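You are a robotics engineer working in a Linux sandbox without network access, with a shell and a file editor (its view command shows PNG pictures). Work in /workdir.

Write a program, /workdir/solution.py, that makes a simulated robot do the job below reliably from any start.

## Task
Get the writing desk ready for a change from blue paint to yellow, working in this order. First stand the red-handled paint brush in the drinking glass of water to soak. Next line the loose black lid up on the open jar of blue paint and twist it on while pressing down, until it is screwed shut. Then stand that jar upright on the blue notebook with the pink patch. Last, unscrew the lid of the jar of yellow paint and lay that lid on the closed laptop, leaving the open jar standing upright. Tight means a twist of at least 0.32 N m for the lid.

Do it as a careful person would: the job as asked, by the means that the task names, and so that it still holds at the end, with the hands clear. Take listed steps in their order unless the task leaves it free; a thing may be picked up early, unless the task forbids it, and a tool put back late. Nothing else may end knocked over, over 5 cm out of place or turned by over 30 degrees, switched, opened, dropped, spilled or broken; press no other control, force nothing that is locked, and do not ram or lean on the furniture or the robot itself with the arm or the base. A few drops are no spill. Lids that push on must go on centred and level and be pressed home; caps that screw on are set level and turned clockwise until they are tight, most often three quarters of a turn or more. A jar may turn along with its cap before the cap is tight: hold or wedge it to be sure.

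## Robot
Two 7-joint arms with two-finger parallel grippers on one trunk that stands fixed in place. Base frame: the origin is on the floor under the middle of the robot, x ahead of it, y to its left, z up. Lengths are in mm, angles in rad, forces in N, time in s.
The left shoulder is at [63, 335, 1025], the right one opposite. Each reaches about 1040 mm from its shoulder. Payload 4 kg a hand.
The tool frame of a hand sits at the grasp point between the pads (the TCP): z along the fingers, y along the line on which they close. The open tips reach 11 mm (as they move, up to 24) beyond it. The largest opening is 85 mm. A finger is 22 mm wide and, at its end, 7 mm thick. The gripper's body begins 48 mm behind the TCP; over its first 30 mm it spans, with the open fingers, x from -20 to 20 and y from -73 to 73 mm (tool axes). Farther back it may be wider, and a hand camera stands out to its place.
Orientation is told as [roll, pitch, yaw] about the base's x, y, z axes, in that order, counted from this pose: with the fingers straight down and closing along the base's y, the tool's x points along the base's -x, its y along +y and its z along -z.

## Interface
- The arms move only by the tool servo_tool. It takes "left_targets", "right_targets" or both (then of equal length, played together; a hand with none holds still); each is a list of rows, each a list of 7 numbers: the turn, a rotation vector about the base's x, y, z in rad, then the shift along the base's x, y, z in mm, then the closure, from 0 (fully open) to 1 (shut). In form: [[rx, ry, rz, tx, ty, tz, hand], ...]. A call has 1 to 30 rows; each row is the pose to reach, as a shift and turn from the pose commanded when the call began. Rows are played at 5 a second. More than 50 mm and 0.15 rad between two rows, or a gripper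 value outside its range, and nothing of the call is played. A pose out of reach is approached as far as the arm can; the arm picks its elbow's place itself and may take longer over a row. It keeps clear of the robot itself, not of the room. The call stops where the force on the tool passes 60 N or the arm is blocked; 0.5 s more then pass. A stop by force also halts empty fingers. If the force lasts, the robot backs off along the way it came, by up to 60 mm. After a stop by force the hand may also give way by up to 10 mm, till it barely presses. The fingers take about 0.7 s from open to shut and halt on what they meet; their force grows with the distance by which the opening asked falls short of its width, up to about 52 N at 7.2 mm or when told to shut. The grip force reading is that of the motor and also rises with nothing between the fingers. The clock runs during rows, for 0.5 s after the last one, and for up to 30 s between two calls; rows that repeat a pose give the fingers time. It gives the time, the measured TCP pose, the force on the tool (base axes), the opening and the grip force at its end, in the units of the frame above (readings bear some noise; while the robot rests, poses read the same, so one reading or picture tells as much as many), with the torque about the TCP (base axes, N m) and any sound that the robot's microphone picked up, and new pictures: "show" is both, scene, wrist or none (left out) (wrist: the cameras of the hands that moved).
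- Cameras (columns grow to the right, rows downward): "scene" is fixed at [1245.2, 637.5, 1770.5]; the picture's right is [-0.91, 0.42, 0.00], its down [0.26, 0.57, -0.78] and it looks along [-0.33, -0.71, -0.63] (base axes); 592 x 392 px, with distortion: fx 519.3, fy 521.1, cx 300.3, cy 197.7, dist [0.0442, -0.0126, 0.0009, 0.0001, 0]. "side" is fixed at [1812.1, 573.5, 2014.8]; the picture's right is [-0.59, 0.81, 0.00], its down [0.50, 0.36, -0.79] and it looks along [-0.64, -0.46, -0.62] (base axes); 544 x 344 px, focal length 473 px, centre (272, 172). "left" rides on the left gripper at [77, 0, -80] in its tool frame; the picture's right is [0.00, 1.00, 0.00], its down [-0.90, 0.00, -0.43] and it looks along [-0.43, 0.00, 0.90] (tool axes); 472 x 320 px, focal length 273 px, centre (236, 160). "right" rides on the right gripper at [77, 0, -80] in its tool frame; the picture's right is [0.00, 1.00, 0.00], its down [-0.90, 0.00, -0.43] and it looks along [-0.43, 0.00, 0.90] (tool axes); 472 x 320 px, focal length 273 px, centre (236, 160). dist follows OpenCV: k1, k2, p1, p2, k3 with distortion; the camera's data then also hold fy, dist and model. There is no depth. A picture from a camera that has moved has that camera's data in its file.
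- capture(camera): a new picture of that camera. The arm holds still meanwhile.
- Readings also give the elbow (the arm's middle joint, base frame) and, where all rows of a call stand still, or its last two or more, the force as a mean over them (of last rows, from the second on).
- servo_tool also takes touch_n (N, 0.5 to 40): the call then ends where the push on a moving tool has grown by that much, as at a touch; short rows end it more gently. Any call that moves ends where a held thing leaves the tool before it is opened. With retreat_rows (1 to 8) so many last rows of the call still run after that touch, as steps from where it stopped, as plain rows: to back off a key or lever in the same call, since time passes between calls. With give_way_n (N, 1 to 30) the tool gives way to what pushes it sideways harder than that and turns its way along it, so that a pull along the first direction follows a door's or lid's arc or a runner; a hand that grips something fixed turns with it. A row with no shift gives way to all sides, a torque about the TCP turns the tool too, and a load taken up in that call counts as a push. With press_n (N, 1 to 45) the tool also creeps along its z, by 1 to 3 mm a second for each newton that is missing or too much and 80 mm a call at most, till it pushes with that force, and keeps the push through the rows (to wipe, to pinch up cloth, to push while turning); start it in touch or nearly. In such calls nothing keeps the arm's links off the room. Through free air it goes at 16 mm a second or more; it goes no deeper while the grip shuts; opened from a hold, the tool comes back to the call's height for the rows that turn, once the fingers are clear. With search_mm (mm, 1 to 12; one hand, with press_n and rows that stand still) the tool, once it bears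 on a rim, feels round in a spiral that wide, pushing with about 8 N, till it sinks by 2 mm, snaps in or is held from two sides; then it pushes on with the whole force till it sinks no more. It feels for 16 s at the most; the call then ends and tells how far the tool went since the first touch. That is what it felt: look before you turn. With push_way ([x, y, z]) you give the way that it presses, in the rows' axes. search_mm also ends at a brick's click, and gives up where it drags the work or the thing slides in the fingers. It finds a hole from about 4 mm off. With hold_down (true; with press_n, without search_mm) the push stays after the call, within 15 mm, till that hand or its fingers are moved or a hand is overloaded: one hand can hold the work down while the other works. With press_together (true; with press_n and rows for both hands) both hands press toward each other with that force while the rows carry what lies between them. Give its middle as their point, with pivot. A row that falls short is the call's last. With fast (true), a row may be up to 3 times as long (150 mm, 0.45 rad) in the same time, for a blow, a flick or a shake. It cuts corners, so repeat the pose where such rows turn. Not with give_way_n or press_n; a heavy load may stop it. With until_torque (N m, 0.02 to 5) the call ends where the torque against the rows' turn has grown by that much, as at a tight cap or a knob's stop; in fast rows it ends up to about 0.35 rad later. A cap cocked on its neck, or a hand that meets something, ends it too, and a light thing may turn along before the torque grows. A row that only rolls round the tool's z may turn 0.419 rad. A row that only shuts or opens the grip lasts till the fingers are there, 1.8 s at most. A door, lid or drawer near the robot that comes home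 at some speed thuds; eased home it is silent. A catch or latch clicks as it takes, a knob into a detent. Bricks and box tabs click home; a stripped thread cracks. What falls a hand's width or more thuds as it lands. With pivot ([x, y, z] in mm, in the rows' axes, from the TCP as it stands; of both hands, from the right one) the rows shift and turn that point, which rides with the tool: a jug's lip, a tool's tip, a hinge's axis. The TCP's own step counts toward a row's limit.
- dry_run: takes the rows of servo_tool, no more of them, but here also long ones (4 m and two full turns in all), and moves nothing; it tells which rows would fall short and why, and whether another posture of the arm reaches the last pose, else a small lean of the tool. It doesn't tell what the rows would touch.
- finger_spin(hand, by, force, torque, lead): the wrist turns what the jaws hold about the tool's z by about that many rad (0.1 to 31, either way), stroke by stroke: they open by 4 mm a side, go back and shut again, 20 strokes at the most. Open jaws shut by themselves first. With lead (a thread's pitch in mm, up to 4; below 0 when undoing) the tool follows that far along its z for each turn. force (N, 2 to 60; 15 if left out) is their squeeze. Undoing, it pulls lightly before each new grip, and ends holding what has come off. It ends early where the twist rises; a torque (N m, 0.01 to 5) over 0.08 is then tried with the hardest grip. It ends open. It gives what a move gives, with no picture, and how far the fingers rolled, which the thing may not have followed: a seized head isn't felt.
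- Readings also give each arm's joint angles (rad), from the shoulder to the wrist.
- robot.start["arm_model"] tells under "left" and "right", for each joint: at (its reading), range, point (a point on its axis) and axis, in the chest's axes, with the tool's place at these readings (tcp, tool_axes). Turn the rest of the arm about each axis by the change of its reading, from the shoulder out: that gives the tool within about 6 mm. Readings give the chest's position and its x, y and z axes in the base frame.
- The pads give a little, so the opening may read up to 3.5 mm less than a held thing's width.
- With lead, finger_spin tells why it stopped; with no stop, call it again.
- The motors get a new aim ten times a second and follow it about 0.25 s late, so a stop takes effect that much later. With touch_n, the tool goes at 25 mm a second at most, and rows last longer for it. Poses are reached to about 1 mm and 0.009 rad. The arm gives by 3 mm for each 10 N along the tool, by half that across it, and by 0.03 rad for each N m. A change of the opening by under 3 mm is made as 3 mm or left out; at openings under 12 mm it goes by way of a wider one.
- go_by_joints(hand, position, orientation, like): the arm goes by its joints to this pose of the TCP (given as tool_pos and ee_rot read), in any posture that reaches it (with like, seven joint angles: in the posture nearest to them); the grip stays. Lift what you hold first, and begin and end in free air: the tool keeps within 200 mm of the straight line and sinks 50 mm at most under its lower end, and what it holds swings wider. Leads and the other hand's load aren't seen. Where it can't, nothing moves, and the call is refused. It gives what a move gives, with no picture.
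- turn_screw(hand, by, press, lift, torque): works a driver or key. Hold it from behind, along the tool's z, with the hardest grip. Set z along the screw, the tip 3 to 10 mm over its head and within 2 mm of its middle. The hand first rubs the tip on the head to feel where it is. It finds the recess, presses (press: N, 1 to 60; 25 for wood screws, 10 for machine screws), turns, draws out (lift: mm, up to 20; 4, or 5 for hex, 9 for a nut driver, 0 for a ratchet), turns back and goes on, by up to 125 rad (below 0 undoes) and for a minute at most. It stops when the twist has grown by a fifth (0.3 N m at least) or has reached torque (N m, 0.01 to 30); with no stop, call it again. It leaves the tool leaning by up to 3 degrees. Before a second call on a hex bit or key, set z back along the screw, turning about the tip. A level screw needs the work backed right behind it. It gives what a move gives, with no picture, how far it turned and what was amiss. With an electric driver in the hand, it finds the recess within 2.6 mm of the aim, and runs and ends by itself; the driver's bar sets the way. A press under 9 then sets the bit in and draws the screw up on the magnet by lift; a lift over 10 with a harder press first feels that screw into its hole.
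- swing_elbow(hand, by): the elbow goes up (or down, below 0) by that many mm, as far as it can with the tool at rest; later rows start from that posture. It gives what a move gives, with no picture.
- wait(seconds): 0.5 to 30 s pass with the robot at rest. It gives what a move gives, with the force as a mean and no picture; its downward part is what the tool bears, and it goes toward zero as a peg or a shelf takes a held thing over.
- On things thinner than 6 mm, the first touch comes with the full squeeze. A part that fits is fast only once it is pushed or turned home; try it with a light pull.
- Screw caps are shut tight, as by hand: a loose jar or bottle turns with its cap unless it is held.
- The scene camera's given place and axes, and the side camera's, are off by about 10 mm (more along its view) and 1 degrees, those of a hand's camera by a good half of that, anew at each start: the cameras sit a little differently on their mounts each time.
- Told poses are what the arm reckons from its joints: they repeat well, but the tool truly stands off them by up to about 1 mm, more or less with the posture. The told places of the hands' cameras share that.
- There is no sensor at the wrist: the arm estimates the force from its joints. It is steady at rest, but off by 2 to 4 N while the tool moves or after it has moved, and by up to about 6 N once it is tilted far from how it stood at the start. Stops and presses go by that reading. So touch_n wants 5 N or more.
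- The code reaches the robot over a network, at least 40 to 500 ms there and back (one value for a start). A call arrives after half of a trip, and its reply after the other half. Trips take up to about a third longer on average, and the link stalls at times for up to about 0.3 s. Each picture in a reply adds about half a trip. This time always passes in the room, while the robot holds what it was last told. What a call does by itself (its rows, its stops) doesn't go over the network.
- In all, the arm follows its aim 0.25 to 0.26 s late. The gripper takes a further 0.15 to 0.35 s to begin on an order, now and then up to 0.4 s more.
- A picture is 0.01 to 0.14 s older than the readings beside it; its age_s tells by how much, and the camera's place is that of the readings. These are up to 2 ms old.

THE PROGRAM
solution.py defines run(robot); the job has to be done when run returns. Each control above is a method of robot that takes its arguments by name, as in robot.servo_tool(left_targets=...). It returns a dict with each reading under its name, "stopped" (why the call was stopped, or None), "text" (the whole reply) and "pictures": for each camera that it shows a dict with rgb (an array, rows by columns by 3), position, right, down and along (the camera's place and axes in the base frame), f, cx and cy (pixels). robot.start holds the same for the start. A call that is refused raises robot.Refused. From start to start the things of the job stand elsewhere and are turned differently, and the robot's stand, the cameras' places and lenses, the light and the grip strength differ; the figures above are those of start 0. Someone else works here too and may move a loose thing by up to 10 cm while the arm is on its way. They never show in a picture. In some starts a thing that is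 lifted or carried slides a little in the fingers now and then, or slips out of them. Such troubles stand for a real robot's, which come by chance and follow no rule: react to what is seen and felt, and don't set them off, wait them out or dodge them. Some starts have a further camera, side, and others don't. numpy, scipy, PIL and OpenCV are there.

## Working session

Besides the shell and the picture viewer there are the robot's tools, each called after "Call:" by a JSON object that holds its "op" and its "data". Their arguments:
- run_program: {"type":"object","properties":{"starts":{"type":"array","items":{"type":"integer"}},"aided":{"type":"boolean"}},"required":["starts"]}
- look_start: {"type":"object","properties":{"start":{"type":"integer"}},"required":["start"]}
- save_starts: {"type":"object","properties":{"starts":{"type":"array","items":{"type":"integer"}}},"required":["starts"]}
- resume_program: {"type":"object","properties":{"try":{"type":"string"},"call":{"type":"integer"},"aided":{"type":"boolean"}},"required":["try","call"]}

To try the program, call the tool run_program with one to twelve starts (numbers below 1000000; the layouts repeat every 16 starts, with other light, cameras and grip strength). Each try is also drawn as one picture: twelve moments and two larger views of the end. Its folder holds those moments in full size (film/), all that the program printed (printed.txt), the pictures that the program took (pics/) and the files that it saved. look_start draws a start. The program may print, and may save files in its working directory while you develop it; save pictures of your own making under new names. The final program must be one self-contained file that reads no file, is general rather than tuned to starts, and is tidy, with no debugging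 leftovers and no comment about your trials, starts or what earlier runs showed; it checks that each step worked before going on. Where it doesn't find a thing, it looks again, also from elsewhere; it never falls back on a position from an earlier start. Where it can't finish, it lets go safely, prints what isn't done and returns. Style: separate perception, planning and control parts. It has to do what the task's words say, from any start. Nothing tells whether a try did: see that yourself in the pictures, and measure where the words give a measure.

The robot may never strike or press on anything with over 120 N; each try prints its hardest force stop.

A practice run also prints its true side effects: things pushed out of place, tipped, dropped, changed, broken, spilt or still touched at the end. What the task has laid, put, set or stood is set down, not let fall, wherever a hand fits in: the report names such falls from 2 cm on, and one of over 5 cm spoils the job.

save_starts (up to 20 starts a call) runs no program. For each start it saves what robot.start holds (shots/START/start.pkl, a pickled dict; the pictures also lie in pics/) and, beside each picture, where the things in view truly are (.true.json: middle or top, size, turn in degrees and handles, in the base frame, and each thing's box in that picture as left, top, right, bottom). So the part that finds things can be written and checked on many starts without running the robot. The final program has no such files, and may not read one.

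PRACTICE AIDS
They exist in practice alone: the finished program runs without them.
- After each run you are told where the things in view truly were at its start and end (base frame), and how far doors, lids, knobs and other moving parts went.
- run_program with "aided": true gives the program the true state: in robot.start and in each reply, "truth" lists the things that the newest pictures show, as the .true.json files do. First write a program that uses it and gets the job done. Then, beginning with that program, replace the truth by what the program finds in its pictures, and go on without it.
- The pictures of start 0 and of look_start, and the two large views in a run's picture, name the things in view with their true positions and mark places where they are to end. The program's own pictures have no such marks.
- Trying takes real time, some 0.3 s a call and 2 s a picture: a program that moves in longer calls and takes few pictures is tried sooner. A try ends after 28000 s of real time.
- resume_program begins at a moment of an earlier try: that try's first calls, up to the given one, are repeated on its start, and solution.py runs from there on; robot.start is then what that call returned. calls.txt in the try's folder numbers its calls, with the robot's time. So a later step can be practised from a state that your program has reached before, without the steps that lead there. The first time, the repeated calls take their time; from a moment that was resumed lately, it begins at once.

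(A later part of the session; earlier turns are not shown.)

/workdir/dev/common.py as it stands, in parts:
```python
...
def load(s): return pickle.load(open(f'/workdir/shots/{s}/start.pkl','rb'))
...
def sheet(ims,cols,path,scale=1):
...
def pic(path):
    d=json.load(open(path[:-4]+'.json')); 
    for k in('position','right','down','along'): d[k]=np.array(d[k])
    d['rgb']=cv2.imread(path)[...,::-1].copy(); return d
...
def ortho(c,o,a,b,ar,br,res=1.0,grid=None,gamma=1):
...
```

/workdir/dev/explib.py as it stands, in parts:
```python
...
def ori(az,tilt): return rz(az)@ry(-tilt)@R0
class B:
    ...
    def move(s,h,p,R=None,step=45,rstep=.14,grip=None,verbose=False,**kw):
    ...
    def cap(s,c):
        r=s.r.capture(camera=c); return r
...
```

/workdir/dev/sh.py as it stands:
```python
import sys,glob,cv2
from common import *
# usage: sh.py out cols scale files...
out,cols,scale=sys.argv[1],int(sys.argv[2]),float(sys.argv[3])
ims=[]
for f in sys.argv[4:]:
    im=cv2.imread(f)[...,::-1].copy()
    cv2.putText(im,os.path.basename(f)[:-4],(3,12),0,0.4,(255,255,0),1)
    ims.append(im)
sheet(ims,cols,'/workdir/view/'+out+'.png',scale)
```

Call:
{"op": "run_program", "data": {"starts": [0], "aided": true}}

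```text
start 0: the program ran to its end; ended at 46 s after 40 calls; force stops 0; side effects: none; picture: runs/003_start0/film.png
truly, at the start (base frame, mm): paint brush middle [469.0, -532.0, 776.0], turned -135.0 degrees; water glass top [742.0, -366.0, 770.0], turned 94.0 degrees; paint jar middle [815.0, -496.0, 795.0], turned -139.0 degrees; notebook middle [541.0, -541.0, 766.0], turned 138.0 degrees; paint jar middle [785.0, -234.0, 795.0], turned 135.0 degrees; laptop middle [1088.0, -288.0, 766.0], turned 46.0 degrees; desk lamp arm middle [621.0, -737.0, 1034.0], turned to -0.3 degrees (shut -10.0, open 80.0); desk lamp head middle [683.0, -682.0, 1223.0], turned to 0.0 degrees (shut -50.0, open 10.0); lid middle [616.0, -389.0, 769.0], turned 134.0 degrees; lid middle [786.0, -234.0, 826.0], turned 135.0 degrees; desk lamp switch middle [598.0, -670.0, 795.0], turned to -0.0 degrees (shut 0.0, open 50.0); potted snake plant middle [375.0, -847.0, 895.0], turned 135.0 degrees; charm drawing middle [567.0, -878.0, 1145.0], turned 171.0 degrees; desk lamp middle [617.0, -695.0, 789.0], turned 135.0 degrees; charm drawing middle [568.0, -878.0, 1009.0], turned 171.0 degrees; drinking glass middle [742.0, -366.0, 823.0], turned 94.0 degrees
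truly, at the end (base frame, mm): paint brush middle [469.0, -532.0, 776.0], turned -135.0 degrees; water glass top [742.0, -366.0, 770.0], turned 94.0 degrees; paint jar middle [815.0, -496.0, 795.0], turned -139.0 degrees; notebook middle [541.0, -541.0, 766.0], turned 138.0 degrees; paint jar middle [785.0, -234.0, 795.0], turned 135.0 degrees; laptop middle [1088.0, -288.0, 766.0], turned 46.0 degrees; lid middle [786.0, -234.0, 826.0], turned 135.0 degrees; drinking glass middle [742.0, -366.0, 823.0], turned 94.0 degrees; lid middle [616.0, -389.0, 769.0], turned 134.0 degrees; woven desk mat middle [934.0, -276.0, 761.0], its own corners [[1313.0, -157.0, 761.0], [1058.0, 103.0, 761.0], [558.0, -386.0, 761.0], [812.0, -645.0, 761.0]], 100% lying open; writing desk drawer middle [988.0, -136.0, 669.0], slid to 0.0 (shut 0.0, open 270.0); laptop lid middle [1089.0, -290.0, 775.0], turned to -0.0 degrees (shut 0.0, open 105.0); fleece seat pad middle [664.0, 67.0, 471.0]; desk lamp arm middle [621.0, -737.0, 1034.0], turned to -0.3 degrees (shut -10.0, open 80.0); desk lamp head middle [683.0, -682.0, 1223.0], turned to 0.0 degrees (shut -50.0, open 10.0)
truly, parts that move: desk lamp arm turns from -10 (shut) to 80 (open) degrees: -0.3 at the start, -0.3 to -0.3 on the way, -0.3 at the end; desk lamp head turns from -50 (shut) to 10 (open) degrees: 0 at the start, 0 to 0 on the way, 0 at the end; desk lamp switch turns from 0 (shut) to 50 (open) degrees: -0 at the start, -0 to -0 on the way, -0 at the end; binder clip jaw turns from 0 (shut) to 30 (open) degrees: -0 at the start, -0 to -0 on the way, -0 at the end; binder clip jaw turns from 0 (shut) to 30 (open) degrees: -0 at the start, -0 to -0 on the way, -0 at the end; binder clip jaw turns from 0 (shut)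 to 30 (open) degrees: -0 at the start, -0 to -0 on the way, -0 at the end; writing desk drawer slides from 0 (shut) to 270 (open) mm: 0 at the start, 0 to 0 on the way, 0 at the end; laptop lid turns from 0 (shut) to 105 (open) degrees: -0 at the start, -0 to -0 on the way, -0 at the end
.04, -0.06, -0.06] w 85.2 0.1 stop None q [0.208, 1.127, 1.463, 1.054, -1.358, 1.497, -2.297] [437.1, -262.1, 1198.9]
move right [ 698.6 -366.   992.8] err [-0.4  0.1  1.1] 0.005 F [1.0, 0.1, 0.5] T [-0.02, 0.07, -0.03] w 85.2 0.1 stop None q [0.279, 1.087, 1.466, 0.693, -1.175, 1.869, -2.697] [424.0, -237.2, 1215.4]
move right [ 598.4 -389.   888.7] err [ 0.1 -1.6 -0.9] 0.004 F [0.8, -0.2, 0.9] T [0.1, 0.22, 0.04] w 85.2 0.1 stop None q [0.525, 1.147, 1.541, 1.422, -1.148, 1.604, -2.246] [399.9, -146.0, 1192.0]
move right [ 481.  -520.2  898.5] err [ 0.2 -0.6  0.3] 0.011 F [3.3, 0.8, -0.7] T [-0.09, 0.46, -0.15] w 85.2 0.1 stop None q [0.445, 1.084, 1.515, 1.574, -0.792, 1.435, -1.278] [403.1, -179.1, 1216.0]
move right [ 529.6 -389.  1033.1] err [-1.  -0.1 -0.2] 0.003 F [1.6, -0.9, 1.2] T [0.12, 0.12, -0.12] w 85.2 0.1 stop None q [0.623, 0.899, 1.719, 1.419, -0.913, 1.78, -2.225] [338.1, -146.1, 1282.0]
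move right [ 400 -400 1100] err [ 0.2  0.5 -0.5] 0.003 F [-0.5, -1.2, 0.3] T [0.28, -0.07, -0.06] w 85.2 0.0 stop None q [0.857, 0.705, 2.0, 1.628, -0.649, 1.798, -2.059] [252.0, -129.8, 1342.1]
move left [ 616.4 -177.7 1005.6] err [ 0.4 -0.5 -0.5] 0.004 F [-1.1, -0.6, -0.9] T [0.32, -0.03, -0.18] w 85.2 0.0 stop None q [0.632, 1.037, -0.583, 0.412, 0.527, 1.456, 3.061] [355.0, 121.9, 1242.0]
move left [ 569.6 -265.5 1005.6] err [17.7 36.3  0.5] 0.232 F [-2.5, -0.6, -1.1] T [0.23, -0.34, -0.13] w 85.2 0.1 stop None q [0.857, 1.176, -0.452, 0.042, 0.572, 1.642, 2.724] [318.0, 41.1, 1188.9]
move left [ 693.5 -132.5 1005.6] err [-67.5 -60.6  -0.3] 0.551 F [-1.0, -0.2, -0.9] T [0.09, -0.21, -0.19] w 85.2 0.1 stop None q [0.679, 1.145, -0.895, 0.199, 0.866, 1.562, 3.054] [361.0, 97.0, 1202.9]
move left [ 559.6 -121.5  918.9] err [-0.3 -0.4  0.2] 0.005 F [-0.7, -1.0, 0.4] T [0.37, -0.1, -0.04] w 85.2 0.1 stop None q [0.255, 0.756, -0.75, 1.679, 1.379, 0.415, 2.063] [338.0, 264.9, 1334.0]
move left [ 714.7 -164.5  893. ] err [0.2 0.4 0.3] 0.005 F [-0.2, -0.8, -2.2] T [0.07, -0.13, -0.15] w 85.2 0.0 stop None q [0.283, 1.192, -1.047, 0.897, 1.129, 0.862, 2.81] [436.0, 229.9, 1186.1]
move left [ 730 -179  830] err [ 0.5  0.1 -0.6] 0.006 F [-0.4, -0.4, -1.0] T [0.13, 0.11, -0.06] w 85.2 0.1 stop None q [0.284, 1.26, -0.927, 0.988, 1.262, 0.602, 2.642] [444.8, 225.0, 1158.0]
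move left [ 715 -164  800] err [-0.5  0.1  0.1] 0.004 F [-0.2, -0.6, -0.3] T [0.17, -0.07, -0.2] w 85.2 0.2 stop None q [0.257, 1.253, -0.871, 1.11, 1.354, 0.517, 2.512] [447.0, 235.7, 1161.1]
```

```bash
cd /workdir/dev; ls ../runs/003_start0/pics/*.png | xargs -n1 basename | tr '\n' ' '; python3 sh.py a 4 1 $(ls ../runs/003_start0/pics/*.png | grep -v 000_)
```

```text
000_left.png 000_right.png 000_scene.png 000_side.png 003_right.png 006_right.png 008_right.png 010_right.png 013_right.png 015_right.png 017_right.png 020_right.png 022_right.png 024_right.png 027_right.png 029_right.png 033_left.png 035_left.png 038_left.png 040_left.png 043_left.png 045_left.png 047_left.png 
```

View /workdir/view/a.png

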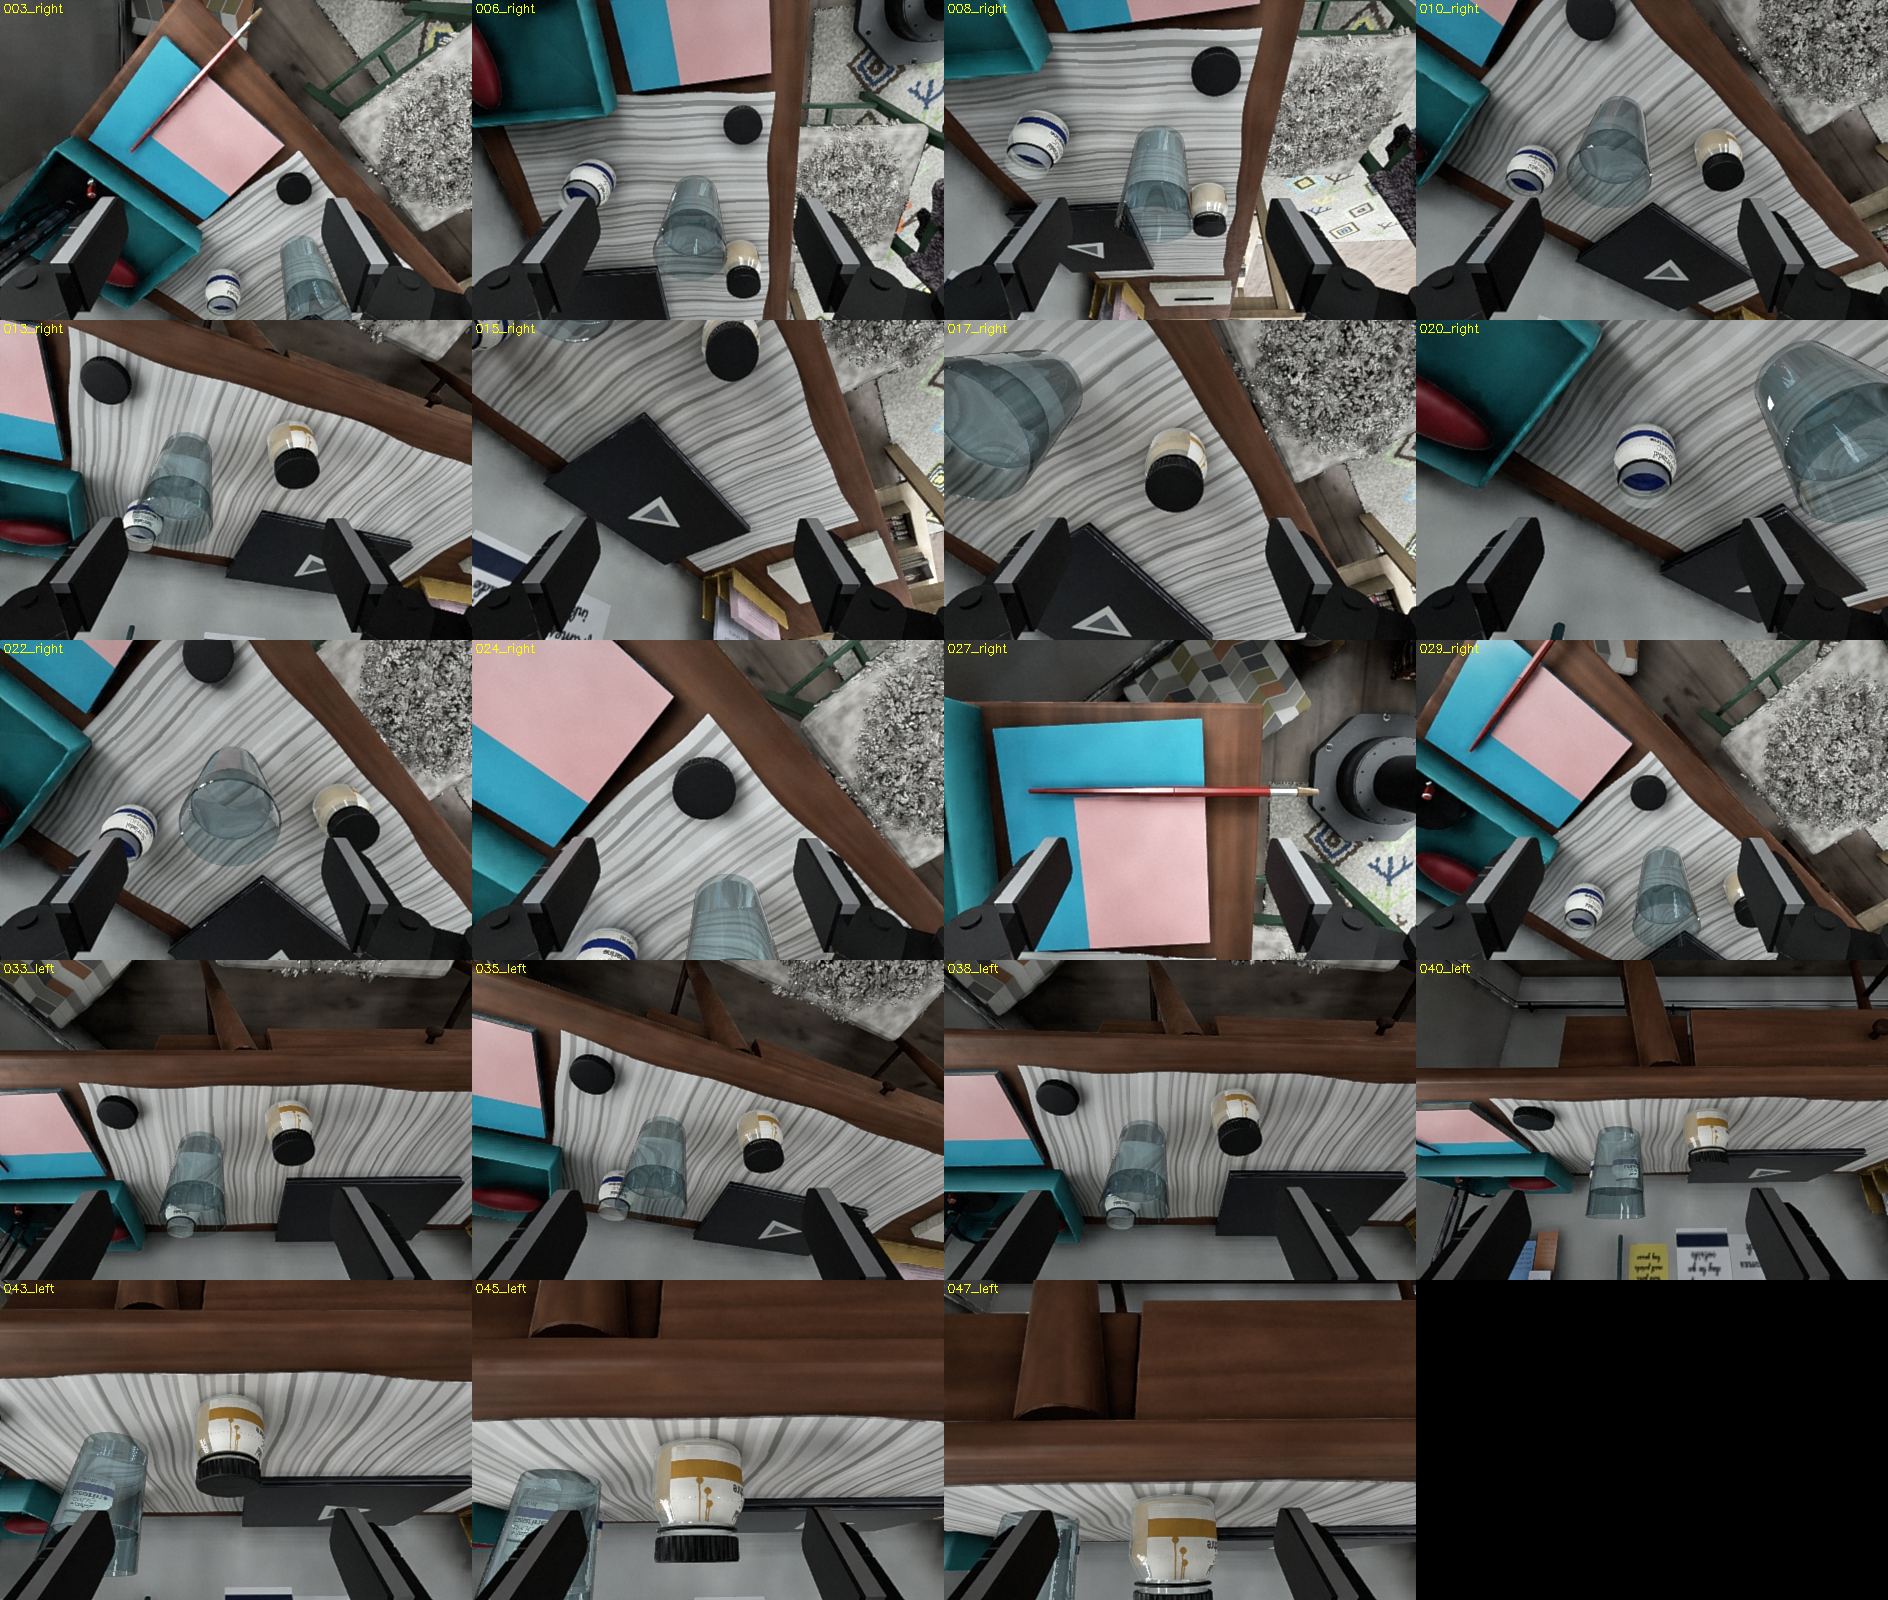

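```bash
cd /workdir/dev; cat > he.py <<'E'
from common import *
from scipy.optimize import least_squares
from scipy.spatial.transform import Rotation as Rot
sift=cv2.SIFT_create(contrastThreshold=0.02)
def feats(c):
    g=cv2.cvtColor(c['rgb'],cv2.COLOR_RGB2GRAY); h,w=g.shape
    m=np.full(g.shape,255,np.uint8)
    cv2.fillPoly(m,[np.array([[0,230],[70,185],[165,185],[165,250],[120,320],[0,320]]),np.array([[472,230],[402,185],[307,185],[307,250],[352,320],[472,320]])],0)
    k,d=sift.detectAndCompute(g,m)
    uv=np.array([p.pt for p in k])+OFF
    return np.c_[(uv-[c['cx'],c['cy']])/c['f'],np.ones(len(uv))],d
OFF=0.25
def RC(c): return np.c_[c['right'],c['down'],c['along']]
def corr(c,x):
    R=RC(c); return c['position']+R@x[:3], R@Rot.from_rotvec(x[3:6]*1e-3).as_matrix()
def epi(A,B,a,b):
    (pa,Ra),(pb,Rb)=A,B
    t=pb-pa; t/=np.linalg.norm(t)
    E=Ra.T@np.array([[0,-t[2],t[1]],[t[2],0,-t[0]],[-t[1],t[0],0]])@Rb
    l1=b@E.T; l2=a@E
    return 273*np.sum(a*l1,1)/np.sqrt(l1[:,0]**2+l1[:,1]**2+l2[:,0]**2+l2[:,1]**2)
def calib(cs):
    F=[feats(c) for c in cs]; M=[]
    bf=cv2.BFMatcher()
    for i in range(len(cs)):
        for j in range(i):
            m=[p for p,q in bf.knnMatch(F[i][1],F[j][1],k=2) if p.distance<0.75*q.distance]
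            if not m: continue
            a=F[i][0][[p.queryIdx for p in m]]; b=F[j][0][[p.trainIdx for p in m]]
            ok=abs(epi(corr(cs[i],np.zeros(6)),corr(cs[j],np.zeros(6)),a,b))<8
            if ok.sum()>=8: M.append((i,j,a[ok],b[ok]))
    def res(x):
        P=[corr(c,x) for c in cs]
        return np.concatenate([epi(P[i],P[j],a,b) for i,j,a,b in M]+[x[:3]/20,x[3:]/30])
    x=np.zeros(6)
    for fs in(2,0.5): x=least_squares(res,x,loss='cauchy',f_scale=fs).x
    r=res(x); return x,len(r),np.median(abs(r))
def fix(c,x):
    p,R=corr(c,x); return dict(c,position=p,right=R[:,0],down=R[:,1],along=R[:,2])
if __name__=='__main__':
    np.set_printoptions(precision=2,suppress=True)
    cs=[pic(f) for f in sorted(glob.glob('../runs/003_start0/pics/*right.png'))]
    print(calib(cs)); print(calib(cs[:7])); print(calib(cs[6:])); print(calib(cs[::2])); print(calib(cs[1::2]))
    cs=[pic(f) for f in sorted(glob.glob('../runs/003_start0/pics/*left.png'))]
    print(calib(cs)); print(calib(cs[:5]))
E
time python3 he.py
```

```text
(array([ 4.12,  5.19, -1.93, -9.61,  1.72, -3.5 ]), 2194, np.float64(0.37913987472599686))
(array([ 3.39,  5.35, -1.75, -9.49,  3.18, -3.23]), 715, np.float64(0.3024832647605039))
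(array([ 2.98,  7.77, -4.38, -7.86,  1.98, -3.5 ]), 403, np.float64(0.3398198133141877))
(array([ 4.59,  5.08, -2.32, -9.31,  0.57, -5.02]), 577, np.float64(0.3253083228552093))
(array([ 3.46,  5.63, -1.6 , -8.88,  3.45, -1.82]), 320, np.float64(0.42375654707666854))
(array([ 4.28,  0.47,  6.42, 11.76,  8.51,  8.71]), 574, np.float64(0.31579799757191196))
(array([ 8.54,  0.18, 11.5 ,  9.49, -3.08,  8.99]), 435, np.float64(0.267382448550264))
real	0m5.869s
user	0m7.643s
sys	0m0.536s
```

```bash
cd /workdir/dev; python3 - <<'E'
from he import *
x=np.array([4.12,5.19,-1.93,-9.61,1.72,-3.5])
r='../runs/002_start0/pics/'
ims=[]
for f,p,R in [('025',[500,-300,1000],np.diag([-1.,1,-1])),('029',[500,-300,1000],np.diag([-1.,1,-1])),('000',[414.3,-475.9,1098.0],np.diag([-1.,1,-1]))]:
    c=pic(r+f+'_right.png')
    # camera in the tool frame (nominal)
    c.update(position=np.array([77.,0,-80]),right=np.array([0,1.,0]),down=np.array([-.9027,0,-.4302]),along=np.array([-.4302,0,.9027]))
    c=fix(c,x)
    ims.append(ortho(c,[11,0,0],[0,1,0],[0,0,-1],(-65,65),(-35,40),0.16,10,0.6))
r='../runs/003_start0/pics/'
c=fix(pic(r+'045_left.png'),np.array([4.28,0.47,6.42,11.76,8.51,8.71]))
ims.append(ortho(c,[785,-234,761],[.707,.707,0],[0,0,-1],(-65,65),(-80,8),0.16,10,0.8)[:469])
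sheet(ims,2,'../view/a.png')
d=json.load(open(r+'000_right.json')); print(d)
E
```

```text
{'position': [336.9, -476.9, 1177.0], 'right': [-0.0004, 1.0, 0.0011], 'down': [0.9032, -0.0002, 0.4292], 'along': [0.4292, 0.0011, -0.9032], 'f': 273.0, 'cx': 236.0, 'cy': 160.0, 'age_s': 0.031}
```

View /workdir/view/a.png

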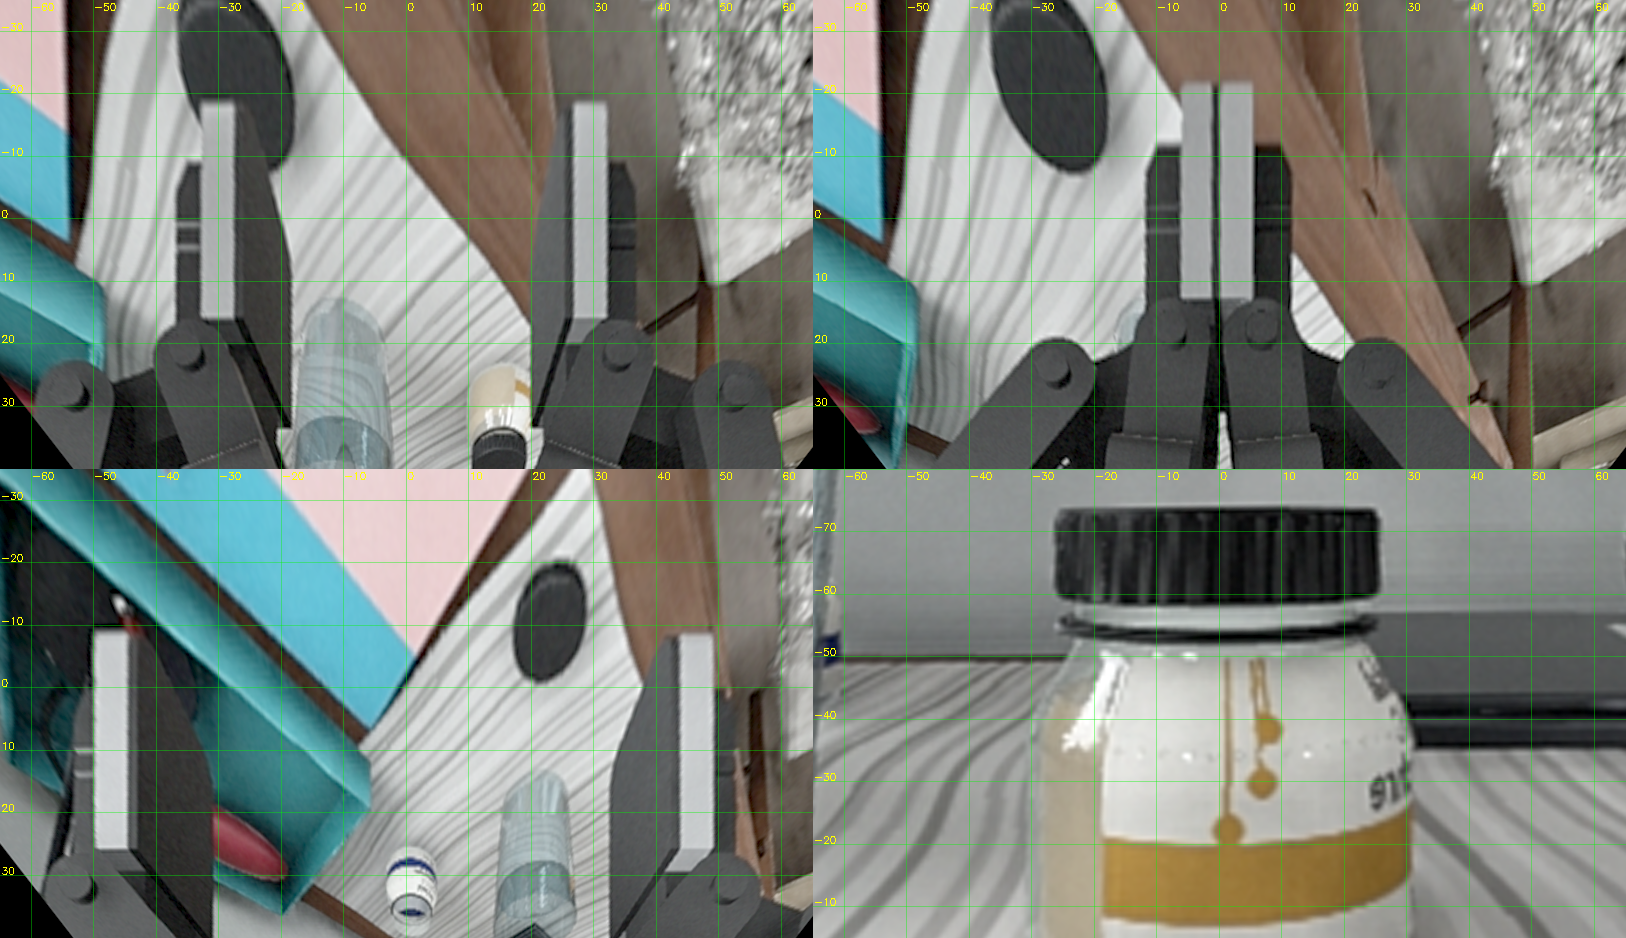

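```bash
cd /workdir
cat > dev/e3.py <<'E'
def tr(b,c='scene'):
    r=b.cap(c)
    T=[t for t in r['truth'] if t['name'] in('lid','paint jar')]
    print('TRUTH',[(t['name'],t['centre'],t['yaw'],t['tilt']) for t in T]); return T
def run(robot):
    b=B(robot)
    b.move('right',[520,-330,1000],ori(0,0))
    T=tr(b,'right')
    lid=np.array([t['centre'] for t in T if t['name']=='lid' and t['centre'][2]<790][0])
    jar=np.array([639.,-337,761])
    Rt=ori(np.radians(135+25),0)
    b.move('right',[lid[0],lid[1],950],Rt)
    Rt=ori(np.radians(110),0)
    b.move('right',[lid[0],lid[1],850],Rt,grip=0.2)
    b.move('right',[lid[0],lid[1],786],Rt,step=20)
    b.g('right',1,5); tr(b,'right')
    b.move('right',[lid[0],lid[1],920],Rt,step=25)
    Rt=ori(np.radians(135+25),0)
    b.move('right',[jar[0],jar[1],940],Rt); tr(b,'right')
    Rh=ori(np.radians(-45),np.radians(38)); a=Rh[:,2]
    P=jar+[0,0,28]-4*np.array([.707,-.707,0])
    b.move('left',P-a*180,Rh); b.move('left',P-a*70,Rh); tr(b,'left')
    b.move('left',P,Rh,step=20); b.g('left',1,5); tr(b,'left')
    b.move('right',[jar[0],jar[1],870],Rt,step=20); tr(b,'left'); b.cap('right')
    print(robot.dry_run(right_targets=[[0,0,0,0,0,-5*k,1] for k in range(1,9)])['text'])
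    for s in(1,-1): print(robot.dry_run(right_targets=[[0,0,s*.1*k,0,0,-27,1] for k in range(0,16)])['text'])
    b.move('right',[jar[0],jar[1],835],Rt,step=3,touch_n=6,verbose=True); tr(b,'left'); tr(b,'scene'); b.cap('side')
E
cat dev/explib.py dev/e3.py > solution.py
```

```text
(no output)
```

Call:
{"op": "run_program", "data": {"starts": [5], "aided": true}}

```text
start 5: the program ran to its end; ended at 31 s after 26 calls; force stops 0; side effects: open jar is still touched; open jar/cap is still touched; picture: runs/004_start5/film.png
truly, at the start (base frame, mm): paint brush middle [398.0, -462.0, 776.0], turned -135.0 degrees; water glass top [714.0, -416.0, 770.0], turned 89.0 degrees; paint jar middle [639.0, -337.0, 795.0], turned -148.0 degrees; notebook middle [470.0, -470.0, 766.0], turned 138.0 degrees; paint jar middle [715.0, -163.0, 795.0], turned 135.0 degrees; laptop middle [916.0, -237.0, 766.0], turned -136.0 degrees; desk lamp arm middle [551.0, -667.0, 1034.0], turned to -0.3 degrees (shut -10.0, open 80.0); desk lamp head middle [613.0, -611.0, 1223.0], turned to 0.0 degrees (shut -50.0, open 10.0); desk lamp switch middle [527.0, -599.0, 795.0], turned to -0.0 degrees (shut 0.0, open 50.0); charm drawing middle [497.0, -808.0, 1009.0], turned 171.0 degrees; fair pass middle [706.0, -671.0, 1220.0], turned -135.0 degrees; desk lamp middle [547.0, -625.0, 789.0], turned 135.0 degrees; charm drawing middle [496.0, -808.0, 1145.0], turned 171.0 degrees; fair pass middle [743.0, -637.0, 1210.0], turned -135.0 degrees; binder clip jaw middle [781.0, -542.0, 1139.0], turned to -0.0 degrees (shut 0.0, open 30.0); fair pass middle [729.0, -623.0, 1250.0], turned -135.0 degrees
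truly, at the end (base frame, mm): paint brush middle [398.0, -462.0, 776.0], turned -135.0 degrees; water glass top [714.0, -416.0, 770.0], turned 89.0 degrees; paint jar middle [639.0, -337.0, 795.0], turned -148.0 degrees; notebook middle [470.0, -470.0, 766.0], turned 138.0 degrees; paint jar middle [715.0, -163.0, 795.0], turned 135.0 degrees; laptop middle [916.0, -237.0, 766.0], turned -136.0 degrees; lid middle [638.0, -336.0, 847.0], turned -166.0 degrees; drinking glass middle [714.0, -416.0, 823.0], turned 89.0 degrees; lid middle [715.0, -163.0, 826.0], turned 135.0 degrees; woven desk mat middle [863.0, -205.0, 761.0], its own corners [[1243.0, -86.0, 761.0], [988.0, 173.0, 761.0], [488.0, -315.0, 761.0], [742.0, -575.0, 761.0]], 100% lying open; desk tray middle [615.0, -608.0, 783.0], turned 135.0 degrees; glasses case middle [685.0, -620.0, 784.0], turned 139.0 degrees; laptop lid middle [914.0, -235.0, 775.0], turned to -0.0 degrees (shut 0.0, open 105.0); brush pen middle [856.0, -508.0, 995.0], turned -135.0 degrees; desk lamp middle [547.0, -625.0, 789.0], turned 135.0 degrees; binder clip middle [807.0, -523.0, 1135.0], turned 135.0 degrees
truly, parts that move: desk lamp arm turns from -10 (shut) to 80 (open) degrees: -0.3 at the start, -0.3 to -0.3 on the way, -0.3 at the end; desk lamp head turns from -50 (shut) to 10 (open) degrees: 0 at the start, 0 to 0 on the way, 0 at the end; desk lamp switch turns from 0 (shut) to 50 (open) degrees: -0 at the start, -0 to -0 on the way, -0 at the end; binder clip jaw turns from 0 (shut) to 30 (open) degrees: -0 at the start, -0 to -0 on the way, -0 at the end; binder clip jaw turns from 0 (shut) to 30 (open) degrees: -0 at the start, -0 to -0 on the way, -0 at the end; binder clip jaw turns from 0 (shut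) to 30 (open) degrees: -0 at the start, -0 to -0 on the way, -0 at the end; laptop lid turns from 0 (shut) to 105 (open) degrees: -0 at the start, -0 to -0 on the way, -0 at the end
 [0.826, 1.264, -0.166, 0.717, 0.368, 0.522, 2.845] [336.0, 39.1, 1153.0]
grip left 1 w 58.1 50.8 F [-1.0, 0.1, 2.2] None
TRUTH [('paint jar', [639.0, -337.0, 795.0], -148.0, 0), ('paint jar', [715.0, -163.0, 795.0], 135.0, 1), ('lid', [639.0, -337.0, 922.0], -176.0, 0), ('lid', [715.0, -163.0, 826.0], 135.0, 1)]
move right [ 639. -337.  870.] err [-0.3  0.1 -0.7] 0.006 F [-0.3, 0.6, -1.6] T [0.07, 0.12, 0.04] w 50.0 49.9 stop None q [0.019, 0.787, 0.066, 1.255, -0.056, 1.1, -0.29] [357.9, -330.0, 1320.9]
TRUTH [('paint jar', [639.0, -337.0, 795.0], -148.0, 0), ('paint jar', [715.0, -163.0, 795.0], 135.0, 1), ('lid', [637.0, -337.0, 854.0], -166.0, 43), ('lid', [715.0, -163.0, 826.0], 135.0, 1)]
every row is in reach
every row is in reach
every row is in reach
move right [ 639. -337.  835.] err [ 0.8  0.5 27.3] 0.006 F [-1.3, 2.7, -0.4] T [-0.26, -0.09, 0.1] w 50.0 49.7 stop stopped in row 6 (right hand): the force on the tool changed by as much as was asked (hand on the other arm); the commanded pose now lies on the row's line, as far along as the tool got q [0.019, 0.798, 0.066, 1.257, -0.058, 1.089, -0.29] [361.9, -330.0, 1318.0]
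clock: 30.6
left_tool_pos: [635.4, -333.6, 787.7]
left_ee_rot: [0.009, -0.67, -0.789]
left_ft_force: [-2.2, -0.9, 0.3]
left_ft_torque: [0.12, -0.24, 0.12]
left_grip_width: 58.1
left_gripper_force: 50.5
left_joint angles: [0.831, 1.258, -0.154, 0.731, 0.374, 0.506, 2.833]
left_elbow: [334.1, 37.9, 1155.0]
right_tool_pos: [639.8, -336.5, 862.3]
right_ee_rot: [-0.002, -0.002, 2.798]
right_ft_force: [-1.3, 2.7, -0.4]
right_ft_torque: [-0.26, -0.09, 0.1]
right_grip_width: 50.0
right_gripper_force: 49.7
right_joint angles: [0.019, 0.798, 0.066, 1.257, -0.058, 1.089, -0.29]
right_elbow: [361.9, -330.0, 1318.0]
right joints allow a turn about the tool's z of: [3.316, -2.443]
chest position: [0.1, 0.0, 1024.6]
chest axes: [[1.0, 0.0, 0.0], [0.0, 1.0, 0.0], [0.0, 0.0, 1.0]]
stopped in row 6 (right hand): the force on the tool changed by as much as was asked (hand on the other arm); the commanded pose now lies on the row's line, as far along as the tool got
TRUTH [('paint jar', [639.0, -337.0, 795.0], -148.0, 0), ('paint jar', [715.0, -163.0, 795.0], 135.0, 1), ('lid', [638.0, -336.0, 847.0], -166.0, 43), ('lid', [715.0, -163.0, 826.0], 135.0, 1)]
TRUTH [('paint jar', [639.0, -337.0, 795.0], -148.0, 0), ('paint jar', [715.0, -163.0, 795.0], 135.0, 1), ('lid', [638.0, -336.0, 847.0], -166.0, 43), ('lid', [715.0, -163.0, 826.0], 135.0, 1)]
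```

```bash
cd /workdir/dev; cut -c1-260 ../runs/004_start5/printed.txt | head -19;  python3 sh.py a 4 1 $(ls ../runs/004_start5/pics/*.png | grep -v 000_)
```

```text
move right [ 520 -330 1000] err [-0.5 -1.4 -0.5] 0.0 F [-1.0, 2.0, -0.6] T [-0.25, 0.09, 0.09] w 85.3 0.0 stop None q [0.473, 0.45, 0.726, 1.529, -0.305, 1.278, -2.85] [230.0, -251.0, 1401.9]
TRUTH [('paint jar', [639.0, -337.0, 795.0], -148.0, 0), ('paint jar', [715.0, -163.0, 795.0], 135.0, 1), ('lid', [545.0, -318.0, 769.0], 134.0, 0), ('lid', [715.0, -163.0, 826.0], 135.0, 1)]
move right [ 545. -318.  950.] err [0.3 2.  0.6] 0.004 F [-0.1, 1.5, -0.2] T [-0.17, 0.16, 0.17] w 85.3 0.1 stop None q [0.058, 0.499, 0.051, 1.511, -0.028, 1.134, -0.349] [262.0, -324.0, 1393.8]
move right [ 545. -318.  850.] err [-0.2 -0.8 -0.2] 0.004 F [-2.0, 1.6, -1.1] T [-0.21, -0.17, 0.11] w 68.3 0.2 stop None q [0.185, 0.632, 0.257, 1.665, -0.199, 0.867, -1.072] [306.8, -288.8, 1363.0]
move right [ 545. -318.  786.] err [-0.3  0.1 -0.3] 0.002 F [-3.0, 3.0, -2.3] T [-0.3, -0.25, 0.12] w 68.3 0.0 stop None q [0.168, 0.742, 0.227, 1.712, -0.236, 0.714, -1.04] [341.7, -288.1, 1334.0]
grip right 1 w 50.0 50.3 F [-2.4, 2.9, -2.5] None
TRUTH [('paint jar', [639.0, -337.0, 795.0], -148.0, 0), ('paint jar', [715.0, -163.0, 795.0], 135.0, 1), ('lid', [545.0, -318.0, 769.0], 135.0, 0), ('lid', [715.0, -163.0, 826.0], 135.0, 1)]
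move right [ 545. -318.  920.] err [ 0.2  0.  -0.2] 0.007 F [0.7, 2.1, -1.5] T [-0.23, 0.23, 0.0] w 50.0 50.5 stop None q [0.208, 0.538, 0.286, 1.574, -0.164, 1.054, -1.094] [272.7, -291.0, 1385.0]
move right [ 639. -337.  940.] err [ 0.  0. -1.] 0.006 F [-1.2, 2.9, -2.6] T [-0.42, -0.05, 0.09] w 50.0 49.8 stop None q [0.021, 0.721, 0.073, 1.147, -0.052, 1.274, -0.305] [338.0, -329.1, 1340.0]
TRUTH [('paint jar', [639.0, -337.0, 795.0], -148.0, 0), ('paint jar', [715.0, -163.0, 795.0], 135.0, 1), ('lid', [639.0, -337.0, 922.0], -176.0, 0), ('lid', [715.0, -163.0, 826.0], 135.0, 1)]
move left [ 557.8 -255.8  930.8] err [-0.2 -0.1 -0.6] 0.003 F [-2.1, -0.3, 0.6] T [0.18, -0.28, 0.1] w 85.3 0.1 stop None q [0.833, 0.801, -0.117, 1.251, 0.337, 0.452, 2.787] [267.0, 111.0, 1318.0]
move left [ 605.7 -303.7  844.2] err [ 1.  -0.1  1.8] 0.002 F [-0.4, 0.2, 0.7] T [0.07, -0.11, -0.05] w 85.3 0.1 stop None q [0.826, 1.063, -0.134, 0.981, 0.363, 0.457, 2.803] [313.0, 64.0, 1229.9]
TRUTH [('paint jar', [639.0, -337.0, 795.0], -148.0, 0), ('paint jar', [715.0, -163.0, 795.0], 135.0, 1), ('lid', [639.0, -337.0, 922.0], -176.0, 0), ('lid', [715.0, -163.0, 826.0], 135.0, 1)]
move left [ 636.2 -334.2  789. ] err [-0.6  0.3 -1.5] 0.0 F [-1.4, 1.0, 1.9] T [0.1, -0.2, -0.05] w 85.3 0.0 stop None q [0.826, 1.264, -0.166, 0.717, 0.368, 0.522, 2.845] [336.0, 39.1, 1153.0]
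grip left 1 w 58.1 50.8 F [-1.0, 0.1, 2.2] None
TRUTH [('paint jar', [639.0, -337.0, 795.0], -148.0, 0), ('paint jar', [715.0, -163.0, 795.0], 135.0, 1), ('lid', [639.0, -337.0, 922.0], -176.0, 0), ('lid', [715.0, -163.0, 826.0], 135.0, 1)]
move right [ 639. -337.  870.] err [-0.3  0.1 -0.7] 0.006 F [-0.3, 0.6, -1.6] T [0.07, 0.12, 0.04] w 50.0 49.9 stop None q [0.019, 0.787, 0.066, 1.255, -0.056, 1.1, -0.29] [357.9, -330.0, 1320.9]
TRUTH [('paint jar', [639.0, -337.0, 795.0], -148.0, 0), ('paint jar', [715.0, -163.0, 795.0], 135.0, 1), ('lid', [637.0, -337.0, 854.0], -166.0, 43), ('lid', [715.0, -163.0, 826.0], 135.0, 1)]
every row is in reach
```

View /workdir/view/a.png

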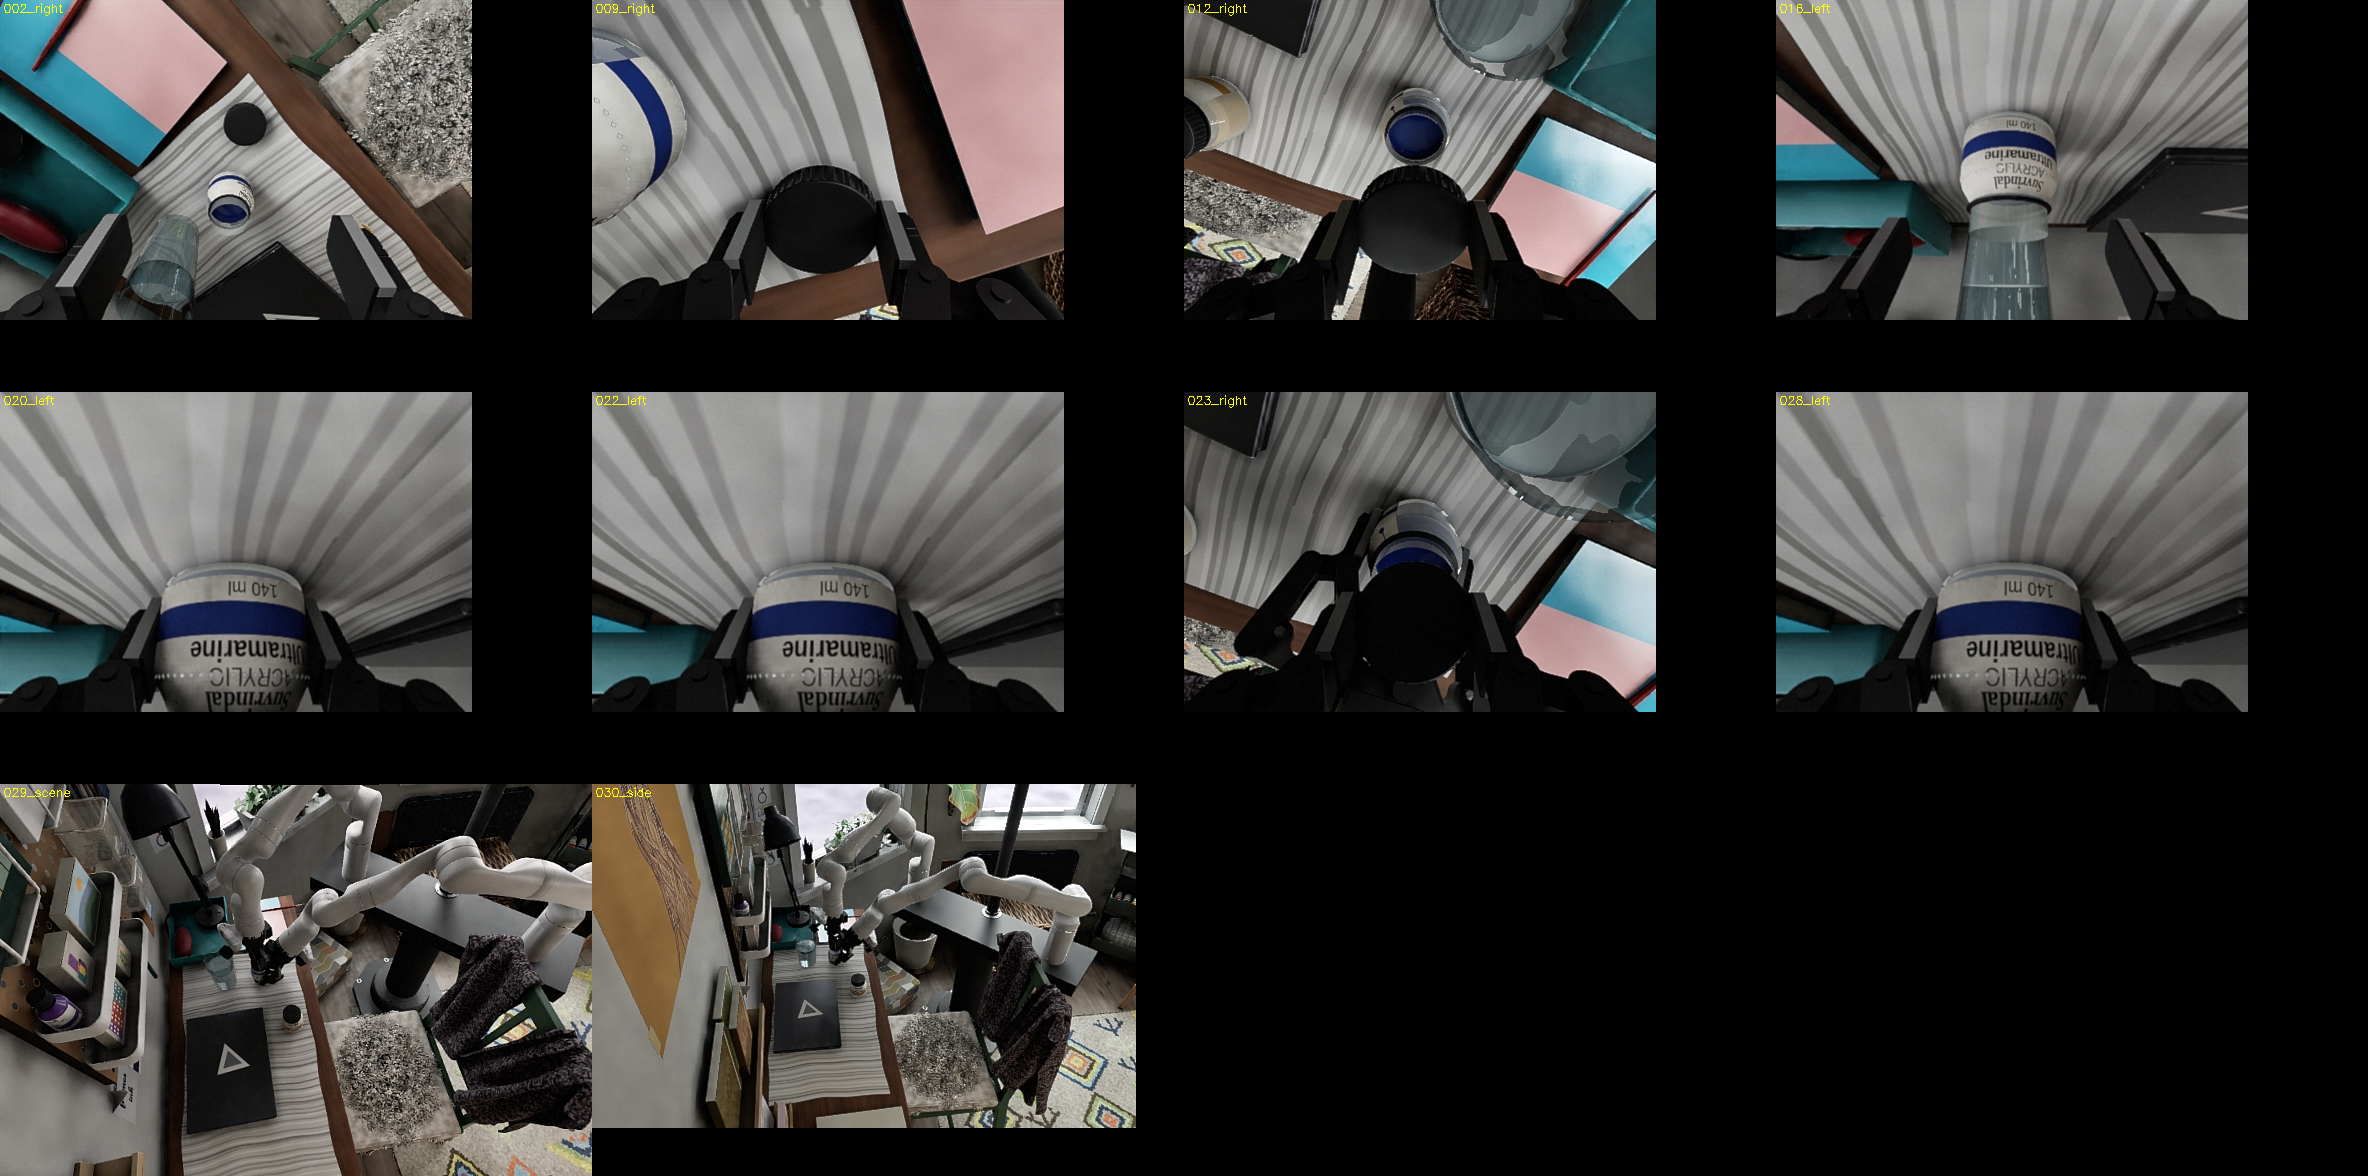

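```bash
cd /workdir/dev; python3 - <<'E'
from he import *
x=np.array([4.12,5.19,-1.93,-9.61,1.72,-3.5])
r='../runs/003_start0/pics/'
s=2**-.5
ims=[ortho(fix(pic(r+f+'_right.png'),x),[0,0,760],[s,s,0],[s,-s,0],(-200,900),(560,1120),0.8,50) for f in ['003','029','010','015','000']]
A=np.array(ims).astype(float)
W=[]
for f in ['003','029','010','015','000']:
    c=fix(pic(r+f+'_right.png'),x); m=np.zeros((320,472,3),np.uint8); m[1:-1,1:-1]=255
    cv2.fillPoly(m,[np.array([[0,230],[70,185],[165,185],[165,250],[120,320],[0,320]]),np.array([[472,230],[402,185],[307,185],[307,250],[352,320],[472,320]])],0)
    c['rgb']=m; W.append(ortho(c,[0,0,760],[s,s,0],[s,-s,0],(-200,900),(560,1120),0.8)/255.)
out=np.zeros_like(A[0])
for a,w in list(zip(A,W))[::-1]: out=np.where(w>.9,a,out)
out[:12]=A[0][:12]; out[:,:30]=A[0][:,:30]
sheet([out.astype(np.uint8)],1,'../view/a.png')
E
```

```text
(no output)
```

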